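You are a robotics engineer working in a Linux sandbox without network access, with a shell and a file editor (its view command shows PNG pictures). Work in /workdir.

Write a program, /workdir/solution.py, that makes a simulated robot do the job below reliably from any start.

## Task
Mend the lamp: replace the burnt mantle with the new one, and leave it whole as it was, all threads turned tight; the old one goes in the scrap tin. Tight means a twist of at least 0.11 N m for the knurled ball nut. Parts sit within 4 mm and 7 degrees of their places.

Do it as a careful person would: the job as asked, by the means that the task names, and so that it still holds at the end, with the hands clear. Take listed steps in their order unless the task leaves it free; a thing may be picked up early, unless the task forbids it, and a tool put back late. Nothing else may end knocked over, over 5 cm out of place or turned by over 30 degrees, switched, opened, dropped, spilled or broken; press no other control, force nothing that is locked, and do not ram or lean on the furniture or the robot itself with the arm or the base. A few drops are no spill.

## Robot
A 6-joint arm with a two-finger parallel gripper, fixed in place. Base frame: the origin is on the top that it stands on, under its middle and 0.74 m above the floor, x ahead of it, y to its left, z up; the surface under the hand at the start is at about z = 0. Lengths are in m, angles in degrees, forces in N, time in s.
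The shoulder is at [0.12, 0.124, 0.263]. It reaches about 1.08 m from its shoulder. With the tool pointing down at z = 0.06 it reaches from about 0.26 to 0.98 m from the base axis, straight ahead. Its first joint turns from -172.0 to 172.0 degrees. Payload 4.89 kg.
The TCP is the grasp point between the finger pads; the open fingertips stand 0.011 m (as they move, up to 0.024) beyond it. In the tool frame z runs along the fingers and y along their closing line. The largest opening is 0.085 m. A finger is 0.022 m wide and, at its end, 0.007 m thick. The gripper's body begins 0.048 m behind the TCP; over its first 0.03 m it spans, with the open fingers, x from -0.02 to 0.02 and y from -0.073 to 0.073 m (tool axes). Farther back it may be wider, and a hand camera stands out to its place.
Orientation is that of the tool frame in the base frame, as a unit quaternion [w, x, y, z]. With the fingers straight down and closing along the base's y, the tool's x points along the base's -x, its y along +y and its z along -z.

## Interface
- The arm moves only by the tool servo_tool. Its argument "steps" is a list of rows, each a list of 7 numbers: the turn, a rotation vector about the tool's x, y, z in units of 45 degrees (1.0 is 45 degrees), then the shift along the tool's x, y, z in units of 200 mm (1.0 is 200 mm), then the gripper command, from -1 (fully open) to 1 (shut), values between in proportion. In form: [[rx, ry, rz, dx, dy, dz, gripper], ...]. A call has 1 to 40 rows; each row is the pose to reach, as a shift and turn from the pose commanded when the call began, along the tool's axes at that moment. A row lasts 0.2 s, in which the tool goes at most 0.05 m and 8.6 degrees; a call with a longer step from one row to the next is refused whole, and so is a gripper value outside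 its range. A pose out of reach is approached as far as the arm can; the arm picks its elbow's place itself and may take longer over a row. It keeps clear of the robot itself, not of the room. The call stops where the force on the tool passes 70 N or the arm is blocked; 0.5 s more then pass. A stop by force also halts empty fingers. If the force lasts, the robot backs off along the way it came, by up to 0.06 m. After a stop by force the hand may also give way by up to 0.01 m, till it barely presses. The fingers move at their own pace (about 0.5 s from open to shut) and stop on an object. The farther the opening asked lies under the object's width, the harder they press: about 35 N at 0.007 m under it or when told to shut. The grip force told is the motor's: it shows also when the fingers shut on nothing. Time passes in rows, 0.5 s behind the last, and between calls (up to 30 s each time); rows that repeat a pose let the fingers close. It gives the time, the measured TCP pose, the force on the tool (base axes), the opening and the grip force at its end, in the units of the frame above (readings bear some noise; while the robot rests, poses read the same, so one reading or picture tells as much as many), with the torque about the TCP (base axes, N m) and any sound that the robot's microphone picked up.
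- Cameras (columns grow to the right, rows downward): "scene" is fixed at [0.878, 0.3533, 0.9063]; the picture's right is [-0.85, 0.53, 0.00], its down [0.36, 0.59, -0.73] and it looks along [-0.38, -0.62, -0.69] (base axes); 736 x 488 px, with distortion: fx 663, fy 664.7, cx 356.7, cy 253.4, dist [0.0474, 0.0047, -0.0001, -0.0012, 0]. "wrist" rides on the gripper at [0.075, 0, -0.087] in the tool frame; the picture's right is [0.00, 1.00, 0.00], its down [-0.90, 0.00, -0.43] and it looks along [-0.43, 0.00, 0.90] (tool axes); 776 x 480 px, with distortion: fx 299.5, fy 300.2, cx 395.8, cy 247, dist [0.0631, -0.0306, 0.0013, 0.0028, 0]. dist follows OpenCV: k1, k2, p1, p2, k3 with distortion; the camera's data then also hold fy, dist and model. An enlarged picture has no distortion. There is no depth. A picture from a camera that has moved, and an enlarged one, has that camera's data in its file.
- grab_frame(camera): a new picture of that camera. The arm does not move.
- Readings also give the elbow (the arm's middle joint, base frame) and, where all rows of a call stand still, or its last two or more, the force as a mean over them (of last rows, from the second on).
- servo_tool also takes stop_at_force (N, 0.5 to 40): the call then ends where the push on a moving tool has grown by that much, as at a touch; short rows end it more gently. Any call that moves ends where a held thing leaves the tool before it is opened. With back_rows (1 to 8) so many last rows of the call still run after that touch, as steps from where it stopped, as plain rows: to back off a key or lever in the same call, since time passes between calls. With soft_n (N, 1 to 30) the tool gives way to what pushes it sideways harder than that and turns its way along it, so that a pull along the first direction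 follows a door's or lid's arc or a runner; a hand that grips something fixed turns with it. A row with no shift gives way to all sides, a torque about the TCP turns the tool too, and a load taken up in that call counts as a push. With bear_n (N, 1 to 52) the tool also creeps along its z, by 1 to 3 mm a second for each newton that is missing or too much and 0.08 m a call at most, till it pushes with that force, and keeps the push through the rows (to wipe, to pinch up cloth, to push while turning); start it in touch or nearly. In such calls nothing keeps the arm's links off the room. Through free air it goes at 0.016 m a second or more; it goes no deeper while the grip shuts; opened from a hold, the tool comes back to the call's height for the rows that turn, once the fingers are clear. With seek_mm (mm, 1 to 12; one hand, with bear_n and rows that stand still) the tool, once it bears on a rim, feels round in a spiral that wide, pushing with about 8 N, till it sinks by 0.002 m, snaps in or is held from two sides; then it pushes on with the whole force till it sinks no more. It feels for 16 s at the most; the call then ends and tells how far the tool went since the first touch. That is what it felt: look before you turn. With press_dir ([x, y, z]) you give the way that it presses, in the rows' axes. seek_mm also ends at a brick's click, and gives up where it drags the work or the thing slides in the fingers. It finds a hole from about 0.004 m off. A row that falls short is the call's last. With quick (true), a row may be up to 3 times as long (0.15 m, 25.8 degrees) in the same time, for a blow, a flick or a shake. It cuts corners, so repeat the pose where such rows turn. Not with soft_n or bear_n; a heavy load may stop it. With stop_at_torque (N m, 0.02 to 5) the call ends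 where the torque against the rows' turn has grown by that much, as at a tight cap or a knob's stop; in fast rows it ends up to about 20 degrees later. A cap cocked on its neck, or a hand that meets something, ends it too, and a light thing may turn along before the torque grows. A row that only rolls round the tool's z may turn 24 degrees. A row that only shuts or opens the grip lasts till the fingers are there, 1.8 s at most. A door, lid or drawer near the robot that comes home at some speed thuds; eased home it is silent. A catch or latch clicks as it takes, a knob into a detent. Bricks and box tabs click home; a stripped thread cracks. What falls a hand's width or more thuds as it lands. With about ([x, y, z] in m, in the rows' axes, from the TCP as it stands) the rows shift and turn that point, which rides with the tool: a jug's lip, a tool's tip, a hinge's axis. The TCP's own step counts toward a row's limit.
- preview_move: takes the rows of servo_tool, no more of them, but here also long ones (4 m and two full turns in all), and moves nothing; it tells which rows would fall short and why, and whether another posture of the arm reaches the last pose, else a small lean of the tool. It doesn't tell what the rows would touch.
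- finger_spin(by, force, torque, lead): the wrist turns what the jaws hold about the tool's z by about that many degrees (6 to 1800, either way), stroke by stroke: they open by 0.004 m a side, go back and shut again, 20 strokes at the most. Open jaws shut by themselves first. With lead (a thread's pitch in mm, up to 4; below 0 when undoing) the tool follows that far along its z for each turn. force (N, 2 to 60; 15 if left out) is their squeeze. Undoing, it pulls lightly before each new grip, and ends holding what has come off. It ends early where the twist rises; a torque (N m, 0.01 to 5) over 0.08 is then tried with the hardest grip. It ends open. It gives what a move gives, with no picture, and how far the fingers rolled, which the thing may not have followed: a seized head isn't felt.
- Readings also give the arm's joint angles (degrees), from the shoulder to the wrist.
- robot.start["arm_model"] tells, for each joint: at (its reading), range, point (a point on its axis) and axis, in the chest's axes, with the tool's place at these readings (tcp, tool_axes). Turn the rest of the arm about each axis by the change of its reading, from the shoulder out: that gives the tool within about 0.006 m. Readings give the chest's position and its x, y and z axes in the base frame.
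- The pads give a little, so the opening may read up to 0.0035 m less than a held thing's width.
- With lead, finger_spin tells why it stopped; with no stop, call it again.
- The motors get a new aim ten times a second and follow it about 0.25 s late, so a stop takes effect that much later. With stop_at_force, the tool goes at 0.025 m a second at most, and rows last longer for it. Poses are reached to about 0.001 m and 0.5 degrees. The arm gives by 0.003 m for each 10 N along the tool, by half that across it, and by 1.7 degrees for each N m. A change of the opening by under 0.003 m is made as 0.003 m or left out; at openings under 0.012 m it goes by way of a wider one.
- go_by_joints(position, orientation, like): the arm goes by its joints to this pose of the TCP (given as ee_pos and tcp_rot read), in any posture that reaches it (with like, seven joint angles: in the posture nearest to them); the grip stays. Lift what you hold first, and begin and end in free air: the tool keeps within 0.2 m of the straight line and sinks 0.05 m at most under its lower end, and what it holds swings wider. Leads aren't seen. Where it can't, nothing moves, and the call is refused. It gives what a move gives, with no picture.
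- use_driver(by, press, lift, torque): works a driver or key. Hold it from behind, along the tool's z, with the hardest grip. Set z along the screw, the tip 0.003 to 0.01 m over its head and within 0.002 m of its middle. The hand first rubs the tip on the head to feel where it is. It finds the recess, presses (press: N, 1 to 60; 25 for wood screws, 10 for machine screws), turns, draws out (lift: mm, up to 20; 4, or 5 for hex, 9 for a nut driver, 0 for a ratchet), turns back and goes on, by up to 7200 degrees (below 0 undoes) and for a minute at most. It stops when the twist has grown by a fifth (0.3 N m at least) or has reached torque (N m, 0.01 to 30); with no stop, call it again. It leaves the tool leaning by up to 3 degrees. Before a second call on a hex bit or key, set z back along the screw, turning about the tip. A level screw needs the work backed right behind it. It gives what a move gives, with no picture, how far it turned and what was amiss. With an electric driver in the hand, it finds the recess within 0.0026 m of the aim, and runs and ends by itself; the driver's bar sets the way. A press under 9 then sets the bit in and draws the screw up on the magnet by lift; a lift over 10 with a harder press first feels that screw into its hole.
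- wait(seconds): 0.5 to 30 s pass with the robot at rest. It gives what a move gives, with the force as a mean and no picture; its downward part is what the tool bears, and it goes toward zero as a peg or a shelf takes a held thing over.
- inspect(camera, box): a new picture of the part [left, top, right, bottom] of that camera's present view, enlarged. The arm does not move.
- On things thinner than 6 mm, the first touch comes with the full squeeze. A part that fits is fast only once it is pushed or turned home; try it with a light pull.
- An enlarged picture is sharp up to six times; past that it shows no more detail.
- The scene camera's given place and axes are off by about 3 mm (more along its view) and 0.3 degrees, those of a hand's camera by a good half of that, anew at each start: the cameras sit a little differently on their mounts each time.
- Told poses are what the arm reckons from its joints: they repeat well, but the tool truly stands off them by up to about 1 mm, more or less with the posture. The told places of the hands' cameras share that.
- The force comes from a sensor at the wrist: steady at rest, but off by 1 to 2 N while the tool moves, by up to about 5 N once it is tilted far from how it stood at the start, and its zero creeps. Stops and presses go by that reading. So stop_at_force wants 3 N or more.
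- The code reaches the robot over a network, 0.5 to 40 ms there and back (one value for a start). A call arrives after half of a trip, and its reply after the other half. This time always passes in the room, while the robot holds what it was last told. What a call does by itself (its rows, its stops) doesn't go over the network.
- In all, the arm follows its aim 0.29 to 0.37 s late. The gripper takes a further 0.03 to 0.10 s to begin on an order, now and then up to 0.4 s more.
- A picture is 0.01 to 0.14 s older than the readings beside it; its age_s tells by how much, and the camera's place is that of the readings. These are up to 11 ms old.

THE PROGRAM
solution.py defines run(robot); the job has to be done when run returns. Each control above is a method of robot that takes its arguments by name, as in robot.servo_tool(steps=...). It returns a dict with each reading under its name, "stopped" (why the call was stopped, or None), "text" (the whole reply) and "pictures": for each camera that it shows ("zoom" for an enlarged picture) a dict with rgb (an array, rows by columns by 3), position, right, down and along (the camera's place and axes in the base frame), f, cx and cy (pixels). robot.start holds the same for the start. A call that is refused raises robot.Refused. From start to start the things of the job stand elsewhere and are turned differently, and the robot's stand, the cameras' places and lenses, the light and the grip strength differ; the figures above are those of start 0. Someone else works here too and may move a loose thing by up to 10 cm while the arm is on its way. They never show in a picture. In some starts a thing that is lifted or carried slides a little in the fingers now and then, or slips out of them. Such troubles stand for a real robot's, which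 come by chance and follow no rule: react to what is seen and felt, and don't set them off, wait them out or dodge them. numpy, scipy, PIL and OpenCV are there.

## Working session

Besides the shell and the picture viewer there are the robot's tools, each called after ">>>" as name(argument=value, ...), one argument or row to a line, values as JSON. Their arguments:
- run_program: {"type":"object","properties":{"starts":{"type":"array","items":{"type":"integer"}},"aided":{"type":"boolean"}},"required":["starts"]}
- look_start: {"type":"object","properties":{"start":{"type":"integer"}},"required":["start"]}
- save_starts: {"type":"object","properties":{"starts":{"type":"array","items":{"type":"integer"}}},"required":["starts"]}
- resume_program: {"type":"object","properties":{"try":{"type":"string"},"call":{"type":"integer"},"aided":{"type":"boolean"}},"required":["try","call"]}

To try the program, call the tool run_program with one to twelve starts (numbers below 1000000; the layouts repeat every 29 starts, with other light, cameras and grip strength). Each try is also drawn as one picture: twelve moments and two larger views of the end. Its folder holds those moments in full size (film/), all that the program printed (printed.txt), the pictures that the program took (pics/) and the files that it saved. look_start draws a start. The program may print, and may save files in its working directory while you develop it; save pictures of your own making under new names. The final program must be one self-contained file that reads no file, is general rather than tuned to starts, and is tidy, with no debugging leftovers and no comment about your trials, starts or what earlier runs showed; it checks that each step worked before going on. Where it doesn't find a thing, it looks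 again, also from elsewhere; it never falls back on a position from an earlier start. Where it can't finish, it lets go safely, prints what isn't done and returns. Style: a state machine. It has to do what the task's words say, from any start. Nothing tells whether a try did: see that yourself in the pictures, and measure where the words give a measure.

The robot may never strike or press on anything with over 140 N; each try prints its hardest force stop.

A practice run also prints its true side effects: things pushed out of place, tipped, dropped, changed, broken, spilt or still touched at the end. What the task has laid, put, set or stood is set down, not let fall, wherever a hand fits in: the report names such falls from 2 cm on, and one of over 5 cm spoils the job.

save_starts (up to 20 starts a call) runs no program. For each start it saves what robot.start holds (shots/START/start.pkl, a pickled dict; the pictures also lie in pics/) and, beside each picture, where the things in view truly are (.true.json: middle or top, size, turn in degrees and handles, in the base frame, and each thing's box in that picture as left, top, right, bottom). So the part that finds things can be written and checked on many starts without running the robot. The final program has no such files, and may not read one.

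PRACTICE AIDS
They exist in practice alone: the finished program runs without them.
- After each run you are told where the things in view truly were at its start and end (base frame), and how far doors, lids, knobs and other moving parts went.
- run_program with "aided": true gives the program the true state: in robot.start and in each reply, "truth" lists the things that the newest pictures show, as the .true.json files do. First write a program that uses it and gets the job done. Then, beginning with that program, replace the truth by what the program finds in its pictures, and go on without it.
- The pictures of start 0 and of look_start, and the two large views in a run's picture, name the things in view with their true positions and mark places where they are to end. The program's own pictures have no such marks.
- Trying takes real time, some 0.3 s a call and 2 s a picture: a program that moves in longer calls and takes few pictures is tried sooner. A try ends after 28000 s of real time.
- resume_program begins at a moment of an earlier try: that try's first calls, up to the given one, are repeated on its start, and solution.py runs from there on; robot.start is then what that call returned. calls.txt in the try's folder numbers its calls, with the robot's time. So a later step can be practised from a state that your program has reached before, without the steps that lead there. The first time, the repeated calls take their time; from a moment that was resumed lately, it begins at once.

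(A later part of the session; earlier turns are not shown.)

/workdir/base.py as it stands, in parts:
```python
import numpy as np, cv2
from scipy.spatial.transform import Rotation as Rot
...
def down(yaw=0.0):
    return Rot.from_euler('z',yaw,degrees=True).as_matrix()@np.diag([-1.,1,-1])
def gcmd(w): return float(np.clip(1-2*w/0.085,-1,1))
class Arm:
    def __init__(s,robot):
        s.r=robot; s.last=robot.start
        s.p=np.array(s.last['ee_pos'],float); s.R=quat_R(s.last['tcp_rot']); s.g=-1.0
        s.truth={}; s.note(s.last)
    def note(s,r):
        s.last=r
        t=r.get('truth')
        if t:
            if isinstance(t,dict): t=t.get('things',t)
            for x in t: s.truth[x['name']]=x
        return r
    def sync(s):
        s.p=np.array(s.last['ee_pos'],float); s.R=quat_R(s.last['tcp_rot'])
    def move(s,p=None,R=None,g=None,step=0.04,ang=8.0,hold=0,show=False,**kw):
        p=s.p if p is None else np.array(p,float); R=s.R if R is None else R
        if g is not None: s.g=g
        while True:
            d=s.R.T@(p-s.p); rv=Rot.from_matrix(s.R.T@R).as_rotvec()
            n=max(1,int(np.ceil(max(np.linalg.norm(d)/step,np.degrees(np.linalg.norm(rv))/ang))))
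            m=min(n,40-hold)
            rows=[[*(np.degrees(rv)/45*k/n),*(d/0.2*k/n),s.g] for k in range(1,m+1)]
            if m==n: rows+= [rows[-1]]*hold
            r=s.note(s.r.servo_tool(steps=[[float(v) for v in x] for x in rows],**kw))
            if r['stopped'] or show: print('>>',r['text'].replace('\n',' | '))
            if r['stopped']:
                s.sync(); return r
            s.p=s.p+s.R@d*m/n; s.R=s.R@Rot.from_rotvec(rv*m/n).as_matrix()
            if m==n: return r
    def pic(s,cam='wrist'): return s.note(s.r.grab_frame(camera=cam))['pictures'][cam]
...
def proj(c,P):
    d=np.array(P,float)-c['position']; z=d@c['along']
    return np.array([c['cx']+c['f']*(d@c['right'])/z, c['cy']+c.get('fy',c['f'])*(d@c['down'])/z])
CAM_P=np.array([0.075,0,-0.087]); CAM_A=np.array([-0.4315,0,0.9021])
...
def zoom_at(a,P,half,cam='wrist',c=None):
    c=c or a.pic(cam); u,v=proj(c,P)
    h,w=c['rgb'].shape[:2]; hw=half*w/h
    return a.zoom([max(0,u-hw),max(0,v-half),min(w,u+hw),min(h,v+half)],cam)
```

View /tmp/m.png

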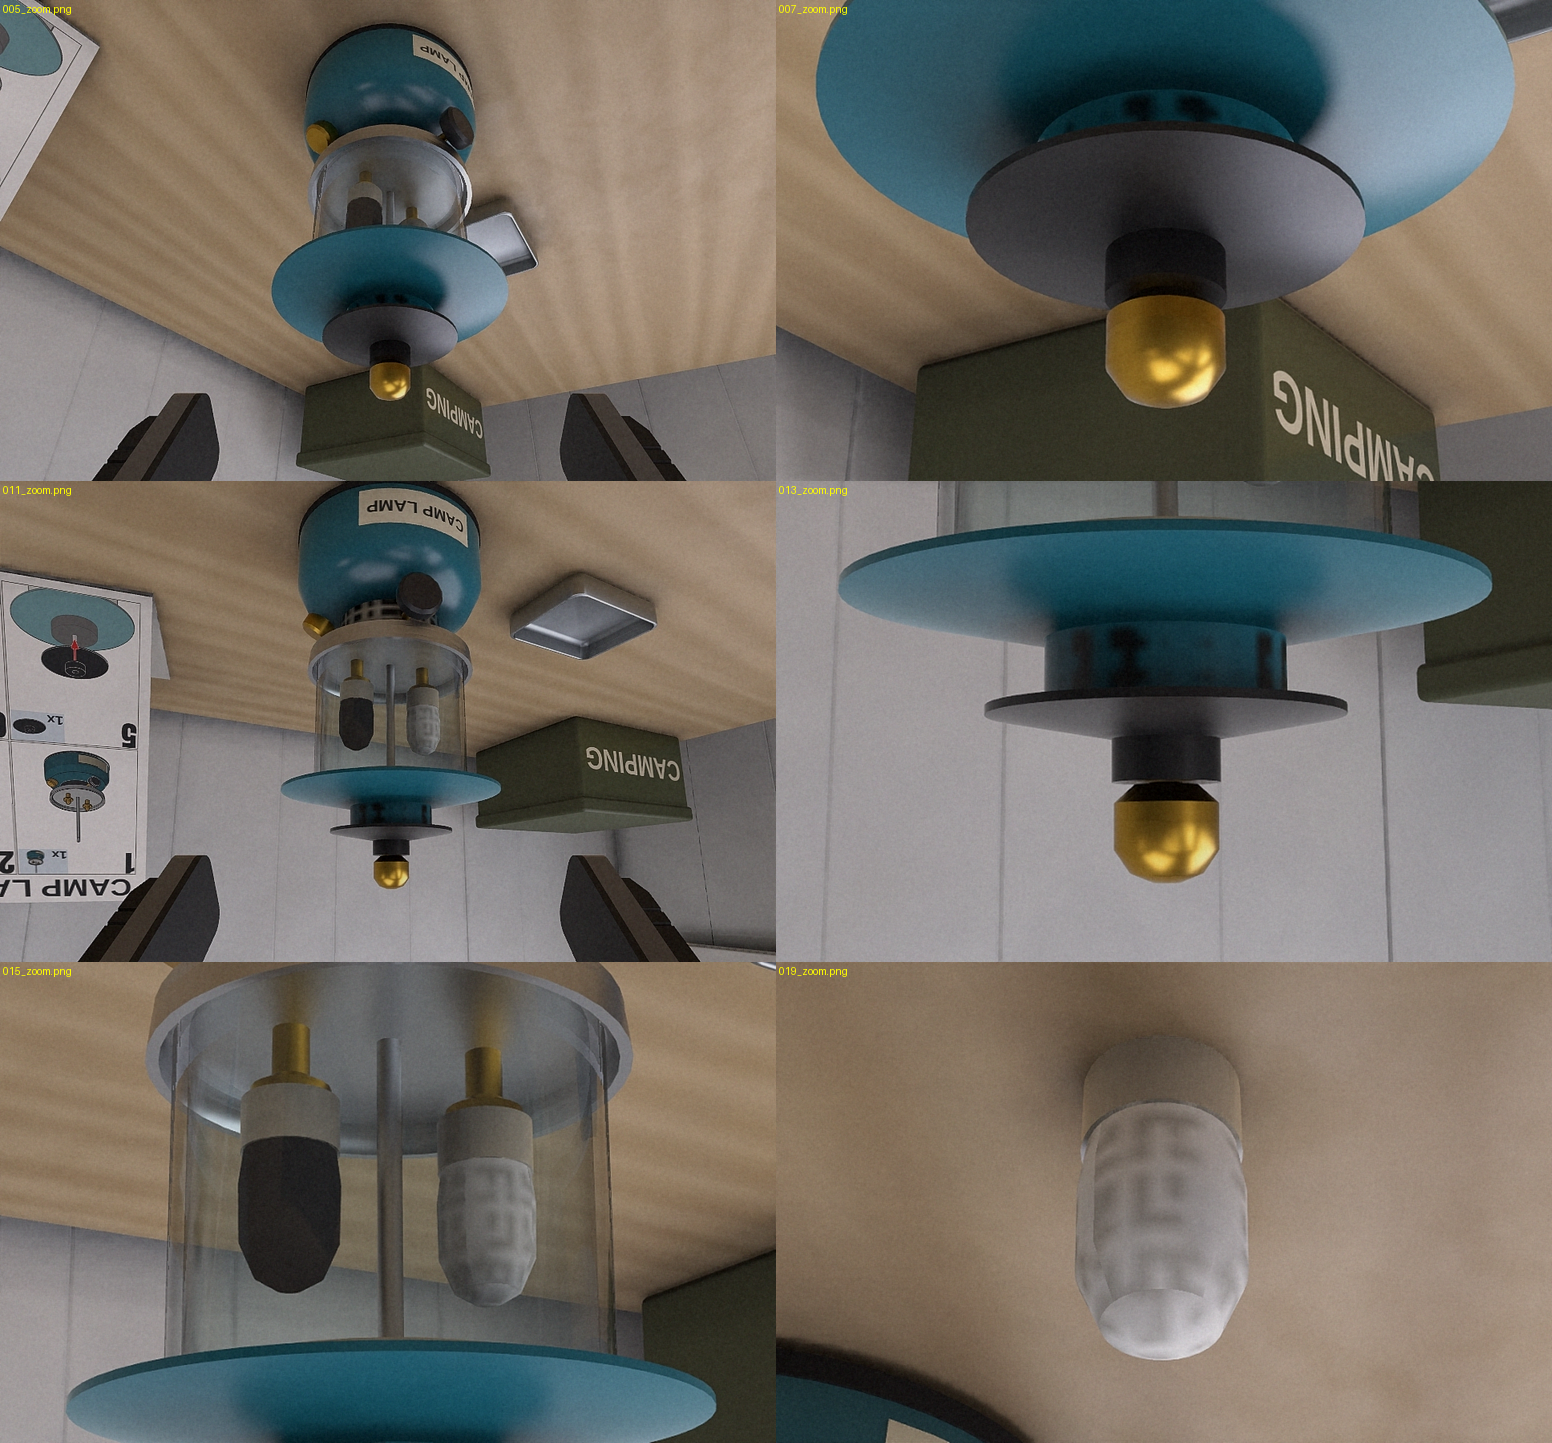

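View /tmp/m2.png

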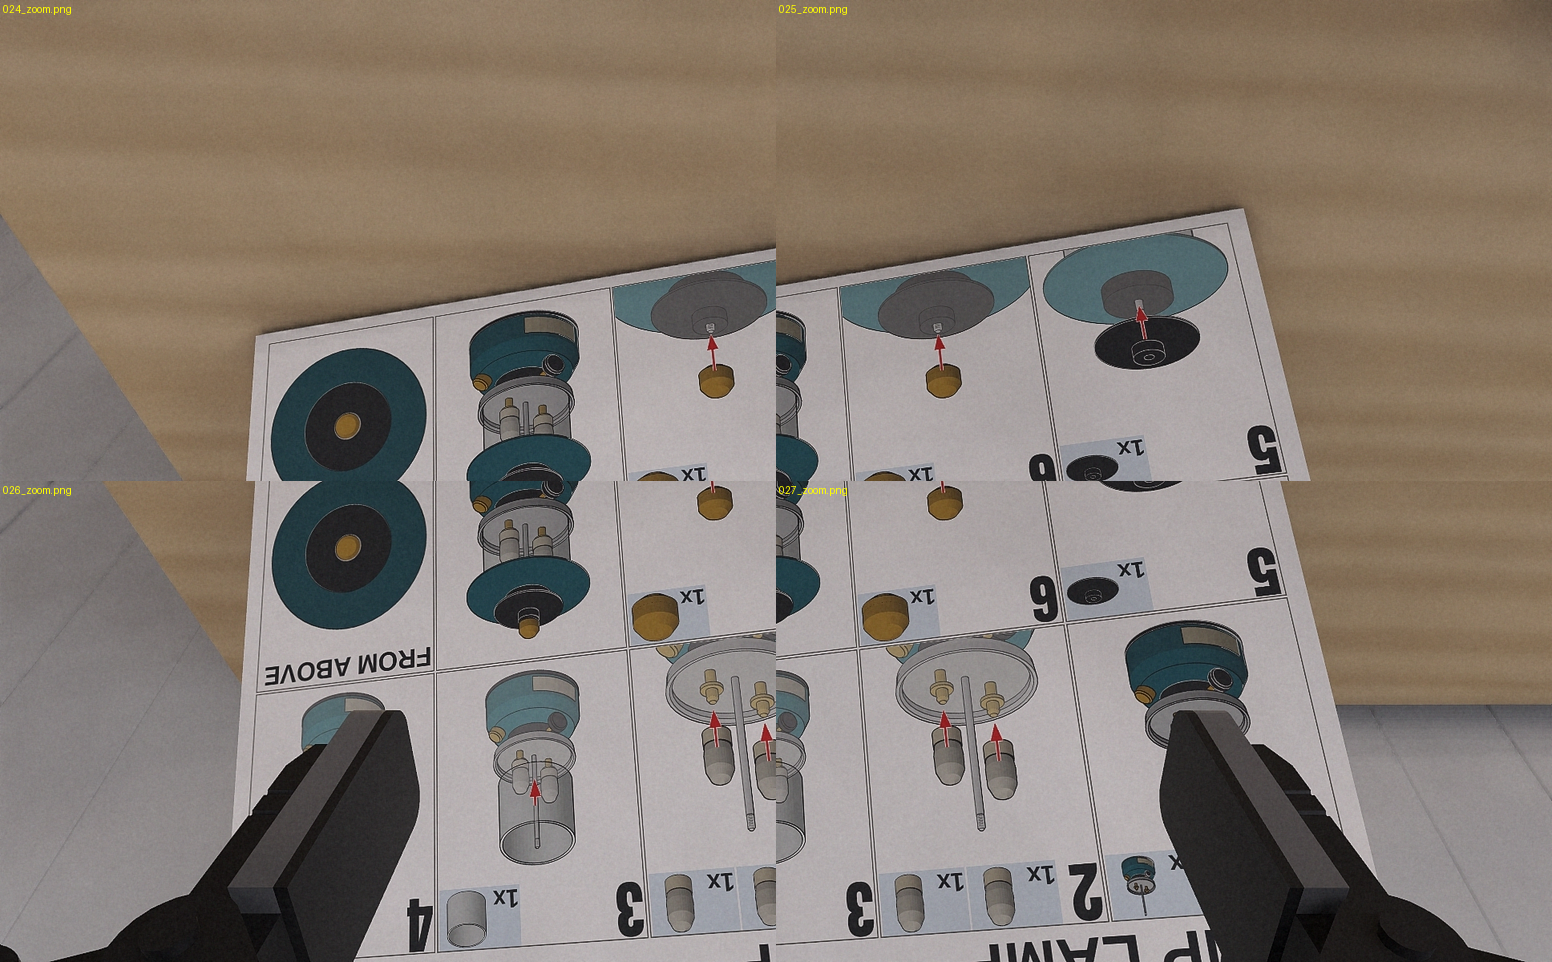

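```bash
cd /workdir; cat > util.py <<'E'
import json,numpy as np,cv2
from PIL import Image
def load(path):
    c=json.load(open(path.replace('.png','.json')))
    for k in ['position','right','down','along']: c[k]=np.array(c[k],float)
    c['rgb']=np.array(Image.open(path).convert('RGB')); return c
def proj(c,P):
    d=np.array(P,float)-c['position']; z=d@c['along']
    x=(d@c['right'])/z; y=(d@c['down'])/z
    if 'dist' in c:
        k1,k2,p1,p2,k3=c['dist']; r=x*x+y*y; s=1+k1*r+k2*r*r
        x,y=x*s+2*p1*x*y+p2*(r+2*x*x), y*s+p1*(r+2*y*y)+2*p2*x*y
    return np.stack([c['cx']+c['f']*x, c['cy']+c.get('fy',c['f'])*y],-1)
def ortho(c,L,r0,r1,z0,z1,s=8000):
    # resample onto the vertical plane through L that faces the camera
    d=np.array(L[:2])-c['position'][:2]; d/=np.linalg.norm(d); t=np.array([d[1],-d[0],0])
    r,z=np.meshgrid(np.arange(r0,r1,1/s),np.arange(z1,z0,-1/s))
    P=np.array([L[0],L[1],0])+r[...,None]*t+z[...,None]*np.array([0,0,1])
    uv=proj(c,P).astype(np.float32)
    im=cv2.remap(c['rgb'],uv[...,0],uv[...,1],cv2.INTER_CUBIC)
    im=np.clip(im*1.4,0,255).astype(np.uint8)
    for zz in range(int(np.ceil(z0*200)),int(z1*200)+1):
        y=int((z1-zz/200)*s); cv2.line(im,(0,y),(im.shape[1],y),(255,255,0),1) if zz%2==0 else cv2.line(im,(0,y),(40,y),(255,255,0),1)
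        cv2.putText(im,str(zz*5),(2,y-2),0,0.4,(255,0,0),1)
    for rr in range(int(np.ceil(r0*100)),int(r1*100)+1):
        x=int((rr/100-r0)*s); cv2.line(im,(x,0),(x,im.shape[0]),(255,255,0),1); cv2.putText(im,str(rr*10),(x+2,12),0,0.4,(255,0,0),1)
    return im
E
python3 -c "
from util import *
L=[0.568,-0.301]
a=ortho(load('runs/003_start0/pics/013_zoom.png'),L,-0.08,0.08,0.175,0.26)
b=ortho(load('runs/003_start0/pics/015_zoom.png'),L,-0.08,0.08,0.085,0.19)
Image.fromarray(np.vstack([a,b])).save('/tmp/m.png')
print(load('runs/003_start0/pics/013_zoom.png')['position'])
"
```

```text
[ 0.4059 -0.021   0.2485]
```

View /tmp/m.png

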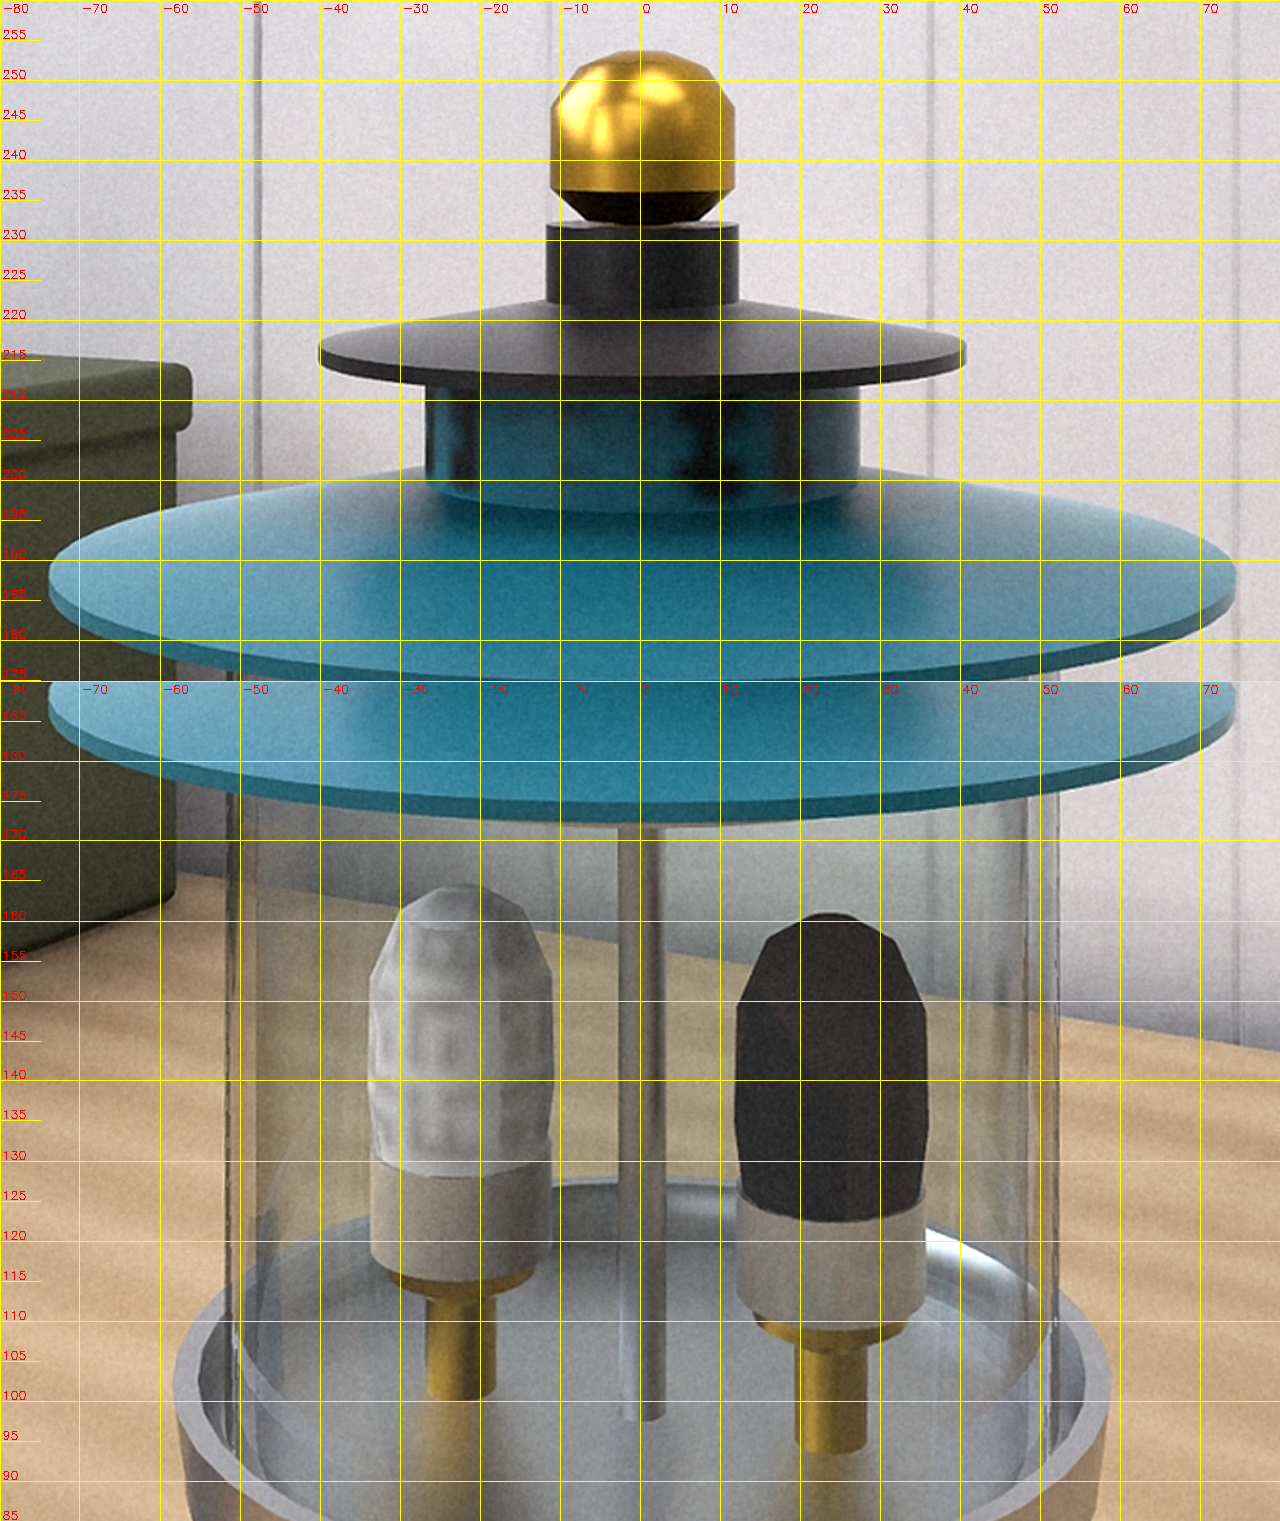

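```bash
cd /workdir; cat >> base.py <<'E'
def brief(r):
    return ' | '.join(l for l in r['text'].split('\n') if not l.startswith(('chest','elbow')))
def st(a,tag,r=None):
    r=r or a.last
    print(tag,'t',r.get('time_s'),'p',r.get('ee_pos'),'F',r.get('contact_force'),'T',r.get('torque'),'w',r.get('width'),'gf',r.get('grip_force'),'stop',r.get('stopped'),
      [l for l in r['text'].split('\n') if not l.startswith(('chest','elbow','time_s','ee_pos','tcp_rot','contact_force','torque','width','grip_force','joint'))])
def tr(a,*names):
    for n in names:
        t=a.truth.get(n); print('    ',n,t and (t.get('centre'),t['yaw'],t.get('tilt'),t.get('foot_top_z')))
E
cat > e1.py <<'E'
def run(robot):
    a=Arm(robot)
    L=np.array(a.truth['camp lamp base']['centre']); L[2]=0
    # fingertip heights by touching the table
    for w in [0.085,0.054,0.023,0.0]:
        a.move([0.45,-0.05,0.06],down(0),g=gcmd(w),hold=2); st(a,'above')
        a.move([0.45,-0.05,0.0],step=0.002,stop_at_force=4); st(a,'touch')
    a.move([0.45,-0.05,0.35],g=gcmd(0.045))
    a.move(L+[0,0,0.33]); a.pic(); 
    a.move(L+[0,0,0.2575],step=0.02); st(a,'at nut'); zoom_at(a,L+[0,0,0.24],50)
    for k in range(5):
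        r=a.note(robot.finger_spin(by=-360,force=15,lead=-1.0)); print(brief(r)); a.sync()
        zoom_at(a,L+[0,0,0.24],50); tr(a,'knurled ball nut','camp lamp base','rain cover')
        if 'off' in r['text']: break
E
cat base.py e1.py > solution.py
```

```text
(no output)
```

>>> run_program(
  starts=[0],
  aided=true,
)

```text
start 0: the program ran to its end; ended at 222 s after 29 calls; force stops 0; side effects: none; picture: runs/004_start0/film.png
truly, at the start (base frame, m): camp lamp base middle [0.568, -0.301, 0.118], turned -167.0 degrees; white mantle middle [0.592, -0.295, 0.139], turned -167.0 degrees; new mantle middle [0.458, -0.194, 0.023], turned 85.0 degrees; glass globe middle [0.568, -0.301, 0.143], turned -167.0 degrees; lamp hood middle [0.568, -0.301, 0.198], turned -167.0 degrees; rain cover middle [0.568, -0.301, 0.222], turned -167.0 degrees; knurled ball nut middle [0.568, -0.301, 0.242], turned -167.0 degrees; mantle scrap top [0.769, -0.292, 0.004], turned -180.0 degrees
truly, at the end (base frame, m): camp lamp base middle [0.568, -0.301, 0.118], turned -167.0 degrees; white mantle middle [0.592, -0.295, 0.139], turned -167.0 degrees; new mantle middle [0.458, -0.194, 0.023], turned 85.0 degrees; glass globe middle [0.568, -0.301, 0.143], turned -167.0 degrees; lamp hood middle [0.568, -0.301, 0.198], turned -167.0 degrees; rain cover middle [0.568, -0.301, 0.222], turned -167.0 degrees; knurled ball nut middle [0.568, -0.301, 0.246], turned 179.0 degrees; mantle scrap top [0.769, -0.292, 0.004], turned -180.0 degrees; scrap tin middle [0.769, -0.292, 0.011], turned -180.0 degrees
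3] | torque: [0.03, -0.01, -0.01] | width: 0.0343 | grip_force: 0.1 | joint angles: [-43.8, 16.7, 0.0, 98.9, 115.5, 89.8, -43.7] | fingers rolled: -360.0 | strokes: 5
     knurled ball nut ([0.568, -0.301, 0.242], 180.0, 0, [0.232, 0.253])
     camp lamp base ([0.568, -0.301, 0.118], -167.0, 0, [0.0, 0.236])
     rain cover ([0.568, -0.301, 0.222], -167.0, 0, [0.214, 0.231])
time_s: 112.0 | ee_pos: [0.5683, -0.301, 0.2596] | tcp_rot: [0.0, 0.0, 1.0, 0.006] | contact_force: [-0.4, 0.0, -0.1] | mean force: [-0.36, -0.01, -0.2] | torque: [0.02, -0.05, 0.01] | width: 0.0343 | grip_force: 0.1 | joint angles: [-44.0, 16.7, 0.0, 98.6, 114.9, 89.5, -44.0] | fingers rolled: -360.0 | strokes: 4
     knurled ball nut ([0.568, -0.301, 0.243], -180.0, 0, [0.233, 0.254])
     camp lamp base ([0.568, -0.301, 0.118], -167.0, 0, [0.0, 0.236])
     rain cover ([0.568, -0.301, 0.222], -167.0, 0, [0.214, 0.231])
time_s: 147.4 | ee_pos: [0.5684, -0.3011, 0.2602] | tcp_rot: [-0.003, 0.002, 1.0, 0.008] | contact_force: [-0.4, 0.0, 0.0] | mean force: [-0.19, 0.1, 0.05] | torque: [-0.01, -0.06, 0.01] | width: 0.0343 | grip_force: 0.0 | joint angles: [-43.9, 16.9, 0.0, 98.1, 114.2, 89.6, -43.8] | fingers rolled: -360.0 | strokes: 4
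     knurled ball nut ([0.568, -0.301, 0.244], 180.0, 0, [0.234, 0.255])
     camp lamp base ([0.568, -0.301, 0.118], -167.0, 0, [0.0, 0.236])
     rain cover ([0.568, -0.301, 0.222], -167.0, 0, [0.214, 0.231])
time_s: 184.3 | ee_pos: [0.5679, -0.3011, 0.2606] | tcp_rot: [-0.006, 0.001, 1.0, 0.007] | contact_force: [0.0, -0.1, 0.0] | mean force: [0.02, -0.18, 0.04] | torque: [0.01, 0.01, 0.01] | width: 0.0343 | grip_force: 0.0 | joint angles: [-43.8, 16.9, 0.0, 98.0, 113.9, 89.9, -43.7] | fingers rolled: -360.0 | strokes: 4
     knurled ball nut ([0.568, -0.301, 0.245], 180.0, 0, [0.235, 0.256])
     camp lamp base ([0.568, -0.301, 0.118], -167.0, 0, [0.0, 0.236])
     rain cover ([0.568, -0.301, 0.222], -167.0, 0, [0.214, 0.231])
time_s: 222.0 | ee_pos: [0.5686, -0.3012, 0.262] | tcp_rot: [-0.004, 0.004, 1.0, 0.01] | contact_force: [-0.2, -0.3, -0.1] | mean force: [-0.12, -0.29, -0.04] | torque: [0.04, -0.02, 0.01] | width: 0.0343 | grip_force: 0.1 | joint angles: [-43.9, 16.9, 0.0, 97.7, 113.5, 89.6, -43.5] | fingers rolled: -360.0 | strokes: 4
     knurled ball nut ([0.568, -0.301, 0.246], 179.0, 0, [0.236, 0.257])
     camp lamp base ([0.568, -0.301, 0.118], -167.0, 0, [0.0, 0.236])
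     rain cover ([0.568, -0.301, 0.222], -167.0, 0, [0.214, 0.231])
```

```bash
cd /workdir/runs/004_start0; cut -c1-400 printed.txt | head -24; cat calls.txt | tail -22; ls pics
```

```text
above t 3.1 p [0.4502, -0.05, 0.0599] F [-0.2, -0.1, 0.7] T [0.01, -0.02, 0.01] w 0.0851 gf 0.1 stop None ['mean force: [0.23, -0.54, -0.02]']
>> time_s: 9.0 | ee_pos: [0.4503, -0.05, 0.0107] | tcp_rot: [0.0, -0.001, 1.0, 0.0] | contact_force: [-0.5, -0.4, 1.2] | torque: [0.05, -0.05, 0.02] | width: 0.0851 | grip_force: 0.1 | joint angles: [-27.2, 27.9, 0.0, 141.7, 169.6, 90.0, -27.3] | elbow: [0.2399, -0.0848, 0.6389] | joints allow a turn about the tool's z of: [200.0, -140.0] | chest position: [0.0, -0.0, 0.2631] | chest axes: [[1.0, 
touch t 9.0 p [0.4503, -0.05, 0.0107] F [-0.5, -0.4, 1.2] T [0.05, -0.05, 0.02] w 0.0851 gf 0.1 stop stopped in row 27: the force on the tool changed by as much as was asked; the commanded pose now lies on the row's line, as far along as the tool got ["stopped in row 27: the force on the tool changed by as much as was asked; the commanded pose now lies on the row's line, as far along as the tool g
above t 10.5 p [0.4495, -0.0499, 0.0599] F [-0.2, -0.2, -0.9] T [0.04, -0.03, -0.01] w 0.0545 gf 0.1 stop None ['mean force: [-0.54, -0.01, -0.63]']
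>> time_s: 15.4 | ee_pos: [0.4497, -0.0499, 0.0201] | tcp_rot: [0.0, -0.001, 1.0, 0.0] | contact_force: [-0.4, -0.5, 0.4] | torque: [0.06, -0.05, 0.01] | width: 0.0545 | grip_force: 0.0 | joint angles: [-27.2, 25.9, 0.0, 141.8, 167.7, 90.0, -27.3] | elbow: [0.2281, -0.0791, 0.645] | joints allow a turn about the tool's z of: [200.0, -140.0] | chest position: [0.0, -0.0, 0.2631] | chest axes: [[1.0
touch t 15.4 p [0.4497, -0.0499, 0.0201] F [-0.4, -0.5, 0.4] T [0.06, -0.05, 0.01] w 0.0545 gf 0.0 stop stopped in row 22: the force on the tool changed by as much as was asked; the commanded pose now lies on the row's line, as far along as the tool got ["stopped in row 22: the force on the tool changed by as much as was asked; the commanded pose now lies on the row's line, as far along as the too
above t 16.7 p [0.45, -0.0502, 0.0598] F [-0.2, -0.2, -0.8] T [0.04, -0.05, -0.01] w 0.0231 gf 0.1 stop None ['mean force: [-0.74, -0.11, -0.42]']
>> time_s: 21.3 | ee_pos: [0.4504, -0.0501, 0.024] | tcp_rot: [0.0, 0.004, 1.0, 0.0] | contact_force: [0.2, -0.2, 1.0] | torque: [0.04, -0.01, 0.01] | width: 0.0231 | grip_force: 0.1 | joint angles: [-27.2, 25.2, 0.0, 141.7, 166.9, 90.0, -26.8] | elbow: [0.224, -0.076, 0.648] | joints allow a turn about the tool's z of: [200.0, -140.0] | chest position: [0.0, -0.0, 0.2631] | chest axes: [[1.0, 0.0
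touch t 21.3 p [0.4504, -0.0501, 0.024] F [0.2, -0.2, 1.0] T [0.04, -0.01, 0.01] w 0.0231 gf 0.1 stop stopped in row 20: the force on the tool changed by as much as was asked; the commanded pose now lies on the row's line, as far along as the tool got ["stopped in row 20: the force on the tool changed by as much as was asked; the commanded pose now lies on the row's line, as far along as the tool 
above t 22.6 p [0.4499, -0.0497, 0.0601] F [0.0, 0.0, -0.7] T [0.0, 0.0, -0.01] w 0.0 gf 25.9 stop None ['mean force: [-0.57, 0.09, -0.5]']
>> time_s: 27.1 | ee_pos: [0.4499, -0.0497, 0.0239] | tcp_rot: [0.0, -0.001, 1.0, 0.0] | contact_force: [-0.2, -0.2, 0.6] | torque: [0.0, -0.05, 0.02] | width: 0.0 | grip_force: 25.7 | joint angles: [-27.2, 25.1, 0.0, 141.7, 166.8, 90.0, -27.3] | elbow: [0.2241, -0.0761, 0.648] | joints allow a turn about the tool's z of: [200.0, -140.0] | chest position: [0.0, -0.0, 0.2631] | chest axes: [[1.0, 0
touch t 27.1 p [0.4499, -0.0497, 0.0239] F [-0.2, -0.2, 0.6] T [0.0, -0.05, 0.02] w 0.0 gf 25.7 stop stopped in row 20: the force on the tool changed by as much as was asked; the commanded pose now lies on the row's line, as far along as the tool got ["stopped in row 20: the force on the tool changed by as much as was asked; the commanded pose now lies on the row's line, as far along as the tool g
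at nut t 33.4 p [0.5678, -0.301, 0.2571] F [-0.2, -0.1, 0.1] T [0.01, -0.02, 0.01] w 0.0449 gf 0.1 stop None []
time_s: 76.8 | ee_pos: [0.5687, -0.3011, 0.2585] | tcp_rot: [0.001, 0.001, 1.0, 0.002] | contact_force: [-0.1, -0.2, -0.5] | mean force: [-0.24, -0.2, -0.43] | torque: [0.03, -0.01, -0.01] | width: 0.0343 | grip_force: 0.1 | joint angles: [-43.8, 16.7, 0.0, 98.9, 115.5, 89.8, -43.7] | fingers rolled: -360.0 | strokes: 5
     knurled ball nut ([0.568, -0.301, 0.242], 180.0, 0, [0.232, 0.253])
     camp lamp base ([0.568, -0.301, 0.118], -167.0, 0, [0.0, 0.236])
     rain cover ([0.568, -0.301, 0.222], -167.0, 0, [0.214, 0.231])
time_s: 112.0 | ee_pos: [0.5683, -0.301, 0.2596] | tcp_rot: [0.0, 0.0, 1.0, 0.006] | contact_force: [-0.4, 0.0, -0.1] | mean force: [-0.36, -0.01, -0.2] | torque: [0.02, -0.05, 0.01] | width: 0.0343 | grip_force: 0.1 | joint angles: [-44.0, 16.7, 0.0, 98.6, 114.9, 89.5, -44.0] | fingers rolled: -360.0 | strokes: 4
     knurled ball nut ([0.568, -0.301, 0.243], -180.0, 0, [0.233, 0.254])
     camp lamp base ([0.568, -0.301, 0.118], -167.0, 0, [0.0, 0.236])
     rain cover ([0.568, -0.301, 0.222], -167.0, 0, [0.214, 0.231])
time_s: 147.4 | ee_pos: [0.5684, -0.3011, 0.2602] | tcp_rot: [-0.003, 0.002, 1.0, 0.008] | contact_force: [-0.4, 0.0, 0.0] | mean force: [-0.19, 0.1, 0.05] | torque: [-0.01, -0.06, 0.01] | width: 0.0343 | grip_force: 0.0 | joint angles: [-43.9, 16.9, 0.0, 98.1, 114.2, 89.6, -43.8] | fingers rolled: -360.0 | strokes: 4
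     knurled ball nut ([0.568, -0.301, 0.244], 180.0, 0, [0.234, 0.255])
     camp lamp base ([0.568, -0.301, 0.118], -167.0, 0, [0.0, 0.236])
8 27.1 s servo_tool
9 29.6 s servo_tool
10 31.9 s servo_tool
11 31.9 s grab_frame
12 33.4 s servo_tool
13 33.4 s grab_frame
14 33.5 s inspect
15 76.8 s finger_spin
16 76.9 s grab_frame
17 76.9 s inspect
18 112.0 s finger_spin
19 112.1 s grab_frame
20 112.1 s inspect
21 147.4 s finger_spin
22 147.5 s grab_frame
23 147.5 s inspect
24 184.3 s finger_spin
25 184.3 s grab_frame
26 184.3 s inspect
27 222.0 s finger_spin
28 222.1 s grab_frame
29 222.1 s inspect
000_scene.json
000_scene.png
000_wrist.json
000_wrist.png
015_wrist.json
015_wrist.png
018_wrist.json
018_wrist.png
019_zoom.json
019_zoom.png
022_wrist.json
022_wrist.png
023_zoom.json
023_zoom.png
026_wrist.json
026_wrist.png
027_zoom.json
027_zoom.png
030_wrist.json
030_wrist.png
031_zoom.json
031_zoom.png
034_wrist.json
034_wrist.png
035_zoom.json
035_zoom.png
038_wrist.json
038_wrist.png
039_zoom.json
039_zoom.png
```

```bash
cd /workdir; python3 - <<'E'
s=open('base.py').read()
s=s.replace("if r['stopped'] or show: print('>>',r['text'].replace('\\n',' | '))","if show: st(s,'>>')")
s=s.replace("'stop',r.get('stopped'),","").replace("[l for l in r['text']","[l[:230] for l in r['text']")
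s=s.replace("s.g=-1.0\n","s.g=gcmd(s.last['width']) if s.last['grip_force']<3 else 1.0\n")
open('base.py','w').write(s)
E
cat > e1.py <<'E'
def run(robot):
    a=Arm(robot)
    L=np.array([0.568,-0.301,0])
    for k in range(4):
        r=a.note(robot.finger_spin(by=-360,force=15,lead=-1.0)); print(brief(r)); a.sync()
        a.pic(); tr(a,'knurled ball nut','camp lamp base','rain cover')
        if r['width']<0.026: break
    zoom_at(a,L+[0,0,0.24],50)
E
cat base.py e1.py > solution.py
```

```text
(no output)
```

>>> resume_program(
  try="runs/004_start0",
  call=27,
  aided=true,
)

```text
start 0: the program ran to its end; ended at 317 s after 6 calls; force stops 0; side effects: camp lantern nut is still touched; picture: runs/005_start0/film.png
truly, at the start (base frame, m): camp lamp base middle [0.568, -0.301, 0.118], turned -167.0 degrees; white mantle middle [0.592, -0.295, 0.139], turned -167.0 degrees; new mantle middle [0.458, -0.194, 0.023], turned 85.0 degrees; glass globe middle [0.568, -0.301, 0.143], turned -167.0 degrees; lamp hood middle [0.568, -0.301, 0.198], turned -167.0 degrees; rain cover middle [0.568, -0.301, 0.222], turned -167.0 degrees; knurled ball nut middle [0.568, -0.301, 0.242], turned -167.0 degrees; mantle scrap top [0.769, -0.292, 0.004], turned -180.0 degrees
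truly, at the end (base frame, m): camp lamp base middle [0.569, -0.301, 0.118], turned -167.0 degrees; white mantle middle [0.592, -0.295, 0.139], turned -167.0 degrees; new mantle middle [0.458, -0.194, 0.023], turned 85.0 degrees; glass globe middle [0.568, -0.301, 0.143], turned -167.0 degrees; lamp hood middle [0.568, -0.301, 0.198], turned -167.0 degrees; rain cover middle [0.568, -0.301, 0.222], turned -167.0 degrees; knurled ball nut middle [0.568, -0.301, 0.251], turned -101.0 degrees; mantle scrap top [0.769, -0.292, 0.004], turned -180.0 degrees; scrap tin middle [0.769, -0.292, 0.011], turned -180.0 degrees
time_s: 278.1 | ee_pos: [0.5688, -0.3014, 0.2634] | tcp_rot: [-0.003, 0.019, 1.0, 0.011] | contact_force: [-0.1, -0.3, 0.5] | mean force: [-0.02, -0.26, 0.26] | torque: [0.04, -0.01, 0.02] | width: 0.0337 | grip_force: 0.1 | joint angles: [-44.0, 16.9, 0.0, 97.6, 113.3, 89.3, -41.8] | fingers rolled: -360.0 | strokes: 7
     knurled ball nut ([0.569, -0.301, 0.246], 116.0, 0, [0.236, 0.257])
     camp lamp base ([0.569, -0.301, 0.118], -167.0, 0, [0.0, 0.236])
     rain cover ([0.568, -0.301, 0.222], -167.0, 0, [0.214, 0.231])
time_s: 316.5 | ee_pos: [0.5685, -0.3015, 0.2683] | tcp_rot: [-0.007, 0.814, -0.581, -0.013] | contact_force: [-0.3, -0.1, -1.0] | torque: [0.01, -0.05, 0.0] | width: 0.0228 | grip_force: 34.6 | joint angles: [-44.0, 16.8, 0.0, 96.8, 112.0, 89.4, -153.0] | fingers rolled: -292.0 | strokes: 6 | stopped: it has come off its thread and is still held
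     knurled ball nut ([0.568, -0.301, 0.251], -101.0, 3, [0.24, 0.262])
     camp lamp base ([0.569, -0.301, 0.118], -167.0, 0, [0.0, 0.236])
     rain cover ([0.568, -0.301, 0.222], -167.0, 0, [0.214, 0.231])
```

```bash
cd /workdir; cat >> base.py <<'E'
def rows_call(a,rows,**kw):
    # rows: (roll deg, dz along tool, grip)
    r=a.note(a.r.servo_tool(steps=[[0,0,float(q/45),0,0,float(z/0.2),float(g)] for q,z,g in rows],**kw))
    a.g=rows[-1][2]
    if r['stopped']: a.sync()
    else:
        a.p=a.p+a.R[:,2]*rows[-1][1]; a.R=a.R@Rot.from_euler('z',rows[-1][0],degrees=True).as_matrix()
    return r
def roll(a,deg,g=None,dz=0.0,rate=23.0,hold=0,**kw):
    g0=a.g; g=a.g if g is None else g
    n=int(np.ceil(abs(deg)/rate))
    rows=([(0,0,g)] if g!=g0 else [])+[(deg*k/n,dz*k/n,g) for k in range(1,n+1)]+[(deg,dz,g)]*hold
    return rows_call(a,rows,**kw)
def grip(a,g): return rows_call(a,[(0,0,g),(0,0,g)])
def yaw_of(R): return np.degrees(np.arctan2(-R[1,0],-R[0,0]))
def over(a,P,h,yaw=0):
    R=down(yaw); a.move(np.array(P)+[0,0,h]-R@CAM_P,R)
def snap(a,P,half=60):
    return zoom_at(a,P,half)
def put(a,P,z,opening,tag):
    a.move([P[0],P[1],a.p[2]]); a.move([P[0],P[1],z+0.008]); st(a,tag+' above')
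    a.move([P[0],P[1],z-0.006],step=0.002,stop_at_force=3); st(a,tag+' touch')
    grip(a,gcmd(opening)); a.move(a.p+[0,0,0.05])
E
cat > e1.py <<'E'
def run(robot):
    a=Arm(robot)
    L=np.array(a.truth['camp lamp base']['centre']); L[2]=0
    P={'nut':np.array([0.42,-0.08,0]),'cover':np.array([0.45,0.02,0]),'hood':np.array([0.60,0.0,0]),'globe':np.array([0.70,-0.14,0])}
    over(a,L,0.42); snap(a,L+[0,0,0.21],110)
    a.move(L+[0,0,0.30],g=gcmd(0.034)); snap(a,L+[0,0,0.23],70)
    roll(a,160-a.last['joint angles'][6]); st(a,'wound'); print(a.last['joint angles'])
    a.move(L+[0,0,0.2575],step=0.02)
    for k in range(9):
        try: r=roll(a,-320,g=1.0,dz=-0.0009)
        except robot.Refused as e:
            print('refused',e); r=roll(a,-320,g=1.0); a.move(a.p+[0,0,0.0009])
        st(a,'stroke %d'%k); print(r['joint angles'],r['tcp_rot']); a.pic(); tr(a,'knurled ball nut','camp lamp base')
        if k>=4:
            p0=a.p.copy(); R0=a.R.copy(); a.move(p0+[0,0,0.004],step=0.001,stop_at_force=3,hold=2); st(a,'pull'); a.pic(); tr(a,'knurled ball nut','camp lamp base')
            if not a.last['stopped']: break
            a.move(p0,R0)
        roll(a,320,g=gcmd(0.034))
    a.move(a.p+[0,0,0.03],hold=3); st(a,'nut lifted')
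    roll(a,yaw_of(a.R)%360); a.move(R=down(0)); print(a.last['joint angles']); snap(a,a.p+[0,0,-0.015],60)
    put(a,P['nut'],0.0265,0.04,'nut'); over(a,P['nut'],0.17); snap(a,P['nut']); tr(a,'knurled ball nut')
    a.move([a.p[0],a.p[1],0.33]); over(a,L,0.42); snap(a,L+[0,0,0.21],70)
    a.move(L+[0,0,0.28]); snap(a,L+[0,0,0.23],70)
    a.move(L+[0,0,0.2465],step=0.02); grip(a,1.0); st(a,'cover grip'); a.move(a.p+[0,0,0.04],step=0.01,hold=3); st(a,'cover lifted'); snap(a,a.p+[0,0,-0.025],110); tr(a,'rain cover','lamp hood')
    put(a,P['cover'],0.0325,0.04,'cover'); over(a,P['cover'],0.2); snap(a,P['cover'],80); tr(a,'rain cover')
    a.move([a.p[0],a.p[1],0.33],g=gcmd(0.07)); over(a,L,0.42); snap(a,L+[0,0,0.21],120)
    a.move(L+[0,0,0.28]); snap(a,L+[0,0,0.22],80)
    a.move(L+[0,0,0.2215],step=0.02); grip(a,1.0); st(a,'hood grip'); a.move(a.p+[0,0,0.08],step=0.015,hold=3); st(a,'hood lifted'); snap(a,a.p+[0,0,-0.015],150); tr(a,'lamp hood','glass globe')
    put(a,P['hood'],0.0405,0.07,'hood'); over(a,P['hood'],0.23); snap(a,P['hood'],120); tr(a,'lamp hood')
    a.move([a.p[0],a.p[1],0.33],g=gcmd(0.025)); over(a,L,0.40); snap(a,L+[0,0,0.15],100)
    G=L+[0,0.0495,0]
    a.move(G+[0,0,0.28]); snap(a,L+[0,0,0.17],130)
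    a.move(G+[0,0,0.22]); a.move(G+[0,0,0.192],step=0.004,stop_at_force=4); st(a,'globe down'); a.pic('scene'); grip(a,1.0); st(a,'globe grip')
    a.move(a.p+[0,0,0.02],step=0.005,hold=3); st(a,'globe lifted'); a.pic(); tr(a,'glass globe')
    a.move(a.p+[0,0,0.14],step=0.025,hold=3); st(a,'globe high'); a.pic(); tr(a,'glass globe')
    put(a,P['globe']+[0,0.0495,0],0.094,0.025,'globe'); over(a,P['globe'],0.30); snap(a,P['globe']+[0,0,0.05],100); tr(a,'glass globe')
    a.move([a.p[0],a.p[1],0.33],g=gcmd(0.036)); over(a,L,0.38); snap(a,L+[0,0,0.13],80)
    tr(a,*a.truth)
E
cat base.py e1.py > solution.py
```

```text
(no output)
```

>>> run_program(
  starts=[0],
  aided=true,
)

```text
start 0: the program crashed; ended at 4 s after 6 calls; force stops 0; side effects: none; picture: runs/006_start0/film.png
truly, at the start (base frame, m): camp lamp base middle [0.568, -0.301, 0.118], turned -167.0 degrees; white mantle middle [0.592, -0.295, 0.139], turned -167.0 degrees; new mantle middle [0.458, -0.194, 0.023], turned 85.0 degrees; glass globe middle [0.568, -0.301, 0.143], turned -167.0 degrees; lamp hood middle [0.568, -0.301, 0.198], turned -167.0 degrees; rain cover middle [0.568, -0.301, 0.222], turned -167.0 degrees; knurled ball nut middle [0.568, -0.301, 0.242], turned -167.0 degrees; mantle scrap top [0.769, -0.292, 0.004], turned -180.0 degrees
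truly, at the end (base frame, m): camp lamp base middle [0.568, -0.301, 0.118], turned -167.0 degrees; white mantle middle [0.592, -0.295, 0.139], turned -167.0 degrees; new mantle middle [0.458, -0.194, 0.023], turned 85.0 degrees; glass globe middle [0.568, -0.301, 0.143], turned -167.0 degrees; lamp hood middle [0.568, -0.301, 0.198], turned -167.0 degrees; rain cover middle [0.568, -0.301, 0.222], turned -167.0 degrees; knurled ball nut middle [0.568, -0.301, 0.242], turned -167.0 degrees; mantle scrap top [0.769, -0.292, 0.004], turned -180.0 degrees; scrap tin middle [0.769, -0.292, 0.011], turned -180.0 degrees
Traceback (most recent call last):
  File "solution.py", line 91, in run
    roll(a,160-a.last['joint angles'][6]); st(a,'wound'); print(a.last['joint angles'])
               ~~~~~~^^^^^^^^^^^^^^^^
KeyError: 'joint angles'
```

```bash
cd /workdir; python3 - <<'E'
s=open('base.py').read()
s=s.replace("        s.last=r\n","        if 'ee_pos' in r: s.last=r\n")
s=s.replace("import numpy as np, cv2","import numpy as np, cv2, time\nT0=time.time()")
s=s.replace("print(tag,'t',","print(tag,'wall %.0f'%(time.time()-T0),'t',")
s=s.replace("    return zoom_at(a,P,half)\n","    t=time.time(); z=zoom_at(a,P,half); print('   snap %.1f s'%(time.time()-t)); return z\n")
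open('base.py','w').write(s)
E
cat base.py e1.py > solution.py
```

```text
(no output)
```

>>> run_program(
  starts=[0],
  aided=true,
)

```text
start 0: the program ran to its end; ended at 138 s after 110 calls; force stops 0; side effects: none; picture: runs/007_start0/film.png
truly, at the start (base frame, m): camp lamp base middle [0.568, -0.301, 0.118], turned -167.0 degrees; white mantle middle [0.592, -0.295, 0.139], turned -167.0 degrees; new mantle middle [0.458, -0.194, 0.023], turned 85.0 degrees; glass globe middle [0.568, -0.301, 0.143], turned -167.0 degrees; lamp hood middle [0.568, -0.301, 0.198], turned -167.0 degrees; rain cover middle [0.568, -0.301, 0.222], turned -167.0 degrees; knurled ball nut middle [0.568, -0.301, 0.242], turned -167.0 degrees; mantle scrap top [0.769, -0.292, 0.004], turned -180.0 degrees
truly, at the end (base frame, m): camp lamp base middle [0.568, -0.3, 0.118], turned -167.0 degrees; white mantle middle [0.592, -0.294, 0.139], turned -168.0 degrees; new mantle middle [0.458, -0.194, 0.023], turned 85.0 degrees; glass globe middle [0.7, -0.138, 0.045], turned -166.0 degrees; lamp hood middle [0.6, 0.0, 0.017], turned -167.0 degrees; rain cover middle [0.451, 0.019, 0.008], turned -167.0 degrees; knurled ball nut middle [0.418, -0.081, 0.011], turned -164.0 degrees; burnt mantle middle [0.545, -0.306, 0.139], turned -166.0 degrees; mantle scrap top [0.769, -0.292, 0.004], turned -180.0 degrees; scrap tin middle [0.769, -0.292, 0.011], turned -180.0 degrees
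0.143], -167.0, 0, [0.098, 0.188])
hood above wall 599 t 105.0 p [0.5996, -0.0001, 0.048] F [-0.1, -0.1, -0.8] T [0.01, 0.0, 0.02] w 0.0535 gf 34.5 []
hood touch wall 602 t 106.7 p [0.5999, 0.0005, 0.0419] F [0.0, -0.3, 0.6] T [0.01, -0.01, 0.01] w 0.0535 gf 34.5 ["stopped in row 6: the force on the tool changed by as much as was asked; the commanded pose now lies on the row's line, as far along as the tool got"]
   snap 24.1 s
     lamp hood ([0.6, 0.0, 0.017], -167.0, 0, [0.0, 0.033])
   snap 21.9 s
   snap 28.3 s
globe down wall 690 t 119.2 p [0.5688, -0.2528, 0.1953] F [-1.3, -0.1, 0.6] T [-0.02, -0.04, -0.05] w 0.0251 gf 0.1 ["stopped in row 7: the force on the tool changed by as much as was asked; the commanded pose now lies on the row's line, as far along as the tool got"]
globe grip wall 708 t 120.8 p [0.5697, -0.2551, 0.2002] F [-1.2, -5.2, 9.6] T [0.12, 0.01, -0.03] w 0.0043 gf 32.0 ['mean force: [-1.22, -4.22, 7.94]']
globe lifted wall 710 t 122.9 p [0.5694, -0.2521, 0.216] F [-0.1, 0.0, -1.8] T [0.09, -0.02, 0.0] w 0.004 gf 31.3 ['mean force: [-0.14, 0.07, -1.88]']
     glass globe ([0.569, -0.3, 0.165], -165.0, 1, [0.118, 0.211])
globe high wall 725 t 125.4 p [0.5691, -0.2517, 0.3561] F [-0.1, -0.2, -2.1] T [0.1, -0.01, -0.01] w 0.004 gf 31.3 ['mean force: [-0.09, -0.03, -1.75]']
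     glass globe ([0.569, -0.3, 0.305], -165.0, 1, [0.258, 0.351])
globe above wall 748 t 129.4 p [0.6999, -0.09, 0.1025] F [-0.1, 0.1, -1.3] T [0.06, -0.02, 0.01] w 0.004 gf 31.6 []
globe touch wall 749 t 130.9 p [0.7002, -0.0899, 0.0972] F [0.1, -0.1, -1.3] T [0.08, 0.02, 0.0] w 0.004 gf 31.5 ["stopped in row 5: the force on the tool changed by as much as was asked; the commanded pose now lies on the row's line, as far along as the tool got"]
   snap 36.2 s
     glass globe ([0.7, -0.138, 0.045], -166.0, 0, [0.0, 0.09])
   snap 25.5 s
     camp lamp base ([0.568, -0.3, 0.118], -167.0, 0, [0.0, 0.236])
     white mantle ([0.592, -0.294, 0.139], -168.0, 0, [0.116, 0.161])
     new mantle ([0.458, -0.194, 0.023], 85.0, 0, [0.0, 0.045])
     glass globe ([0.7, -0.138, 0.045], -166.0, 0, [0.0, 0.09])
     lamp hood ([0.6, 0.0, 0.017], -167.0, 0, [0.0, 0.033])
     rain cover ([0.451, 0.019, 0.008], -167.0, 0, [0.0, 0.017])
     knurled ball nut ([0.418, -0.081, 0.011], -164.0, 0, [0.0, 0.021])
     mantle scrap (None, -180.0, None, None)
     scrap tin ([0.769, -0.292, 0.011], -180.0, 0, [0.0, 0.022])
     burnt mantle ([0.545, -0.306, 0.139], -166.0, 0, [0.116, 0.161])
```

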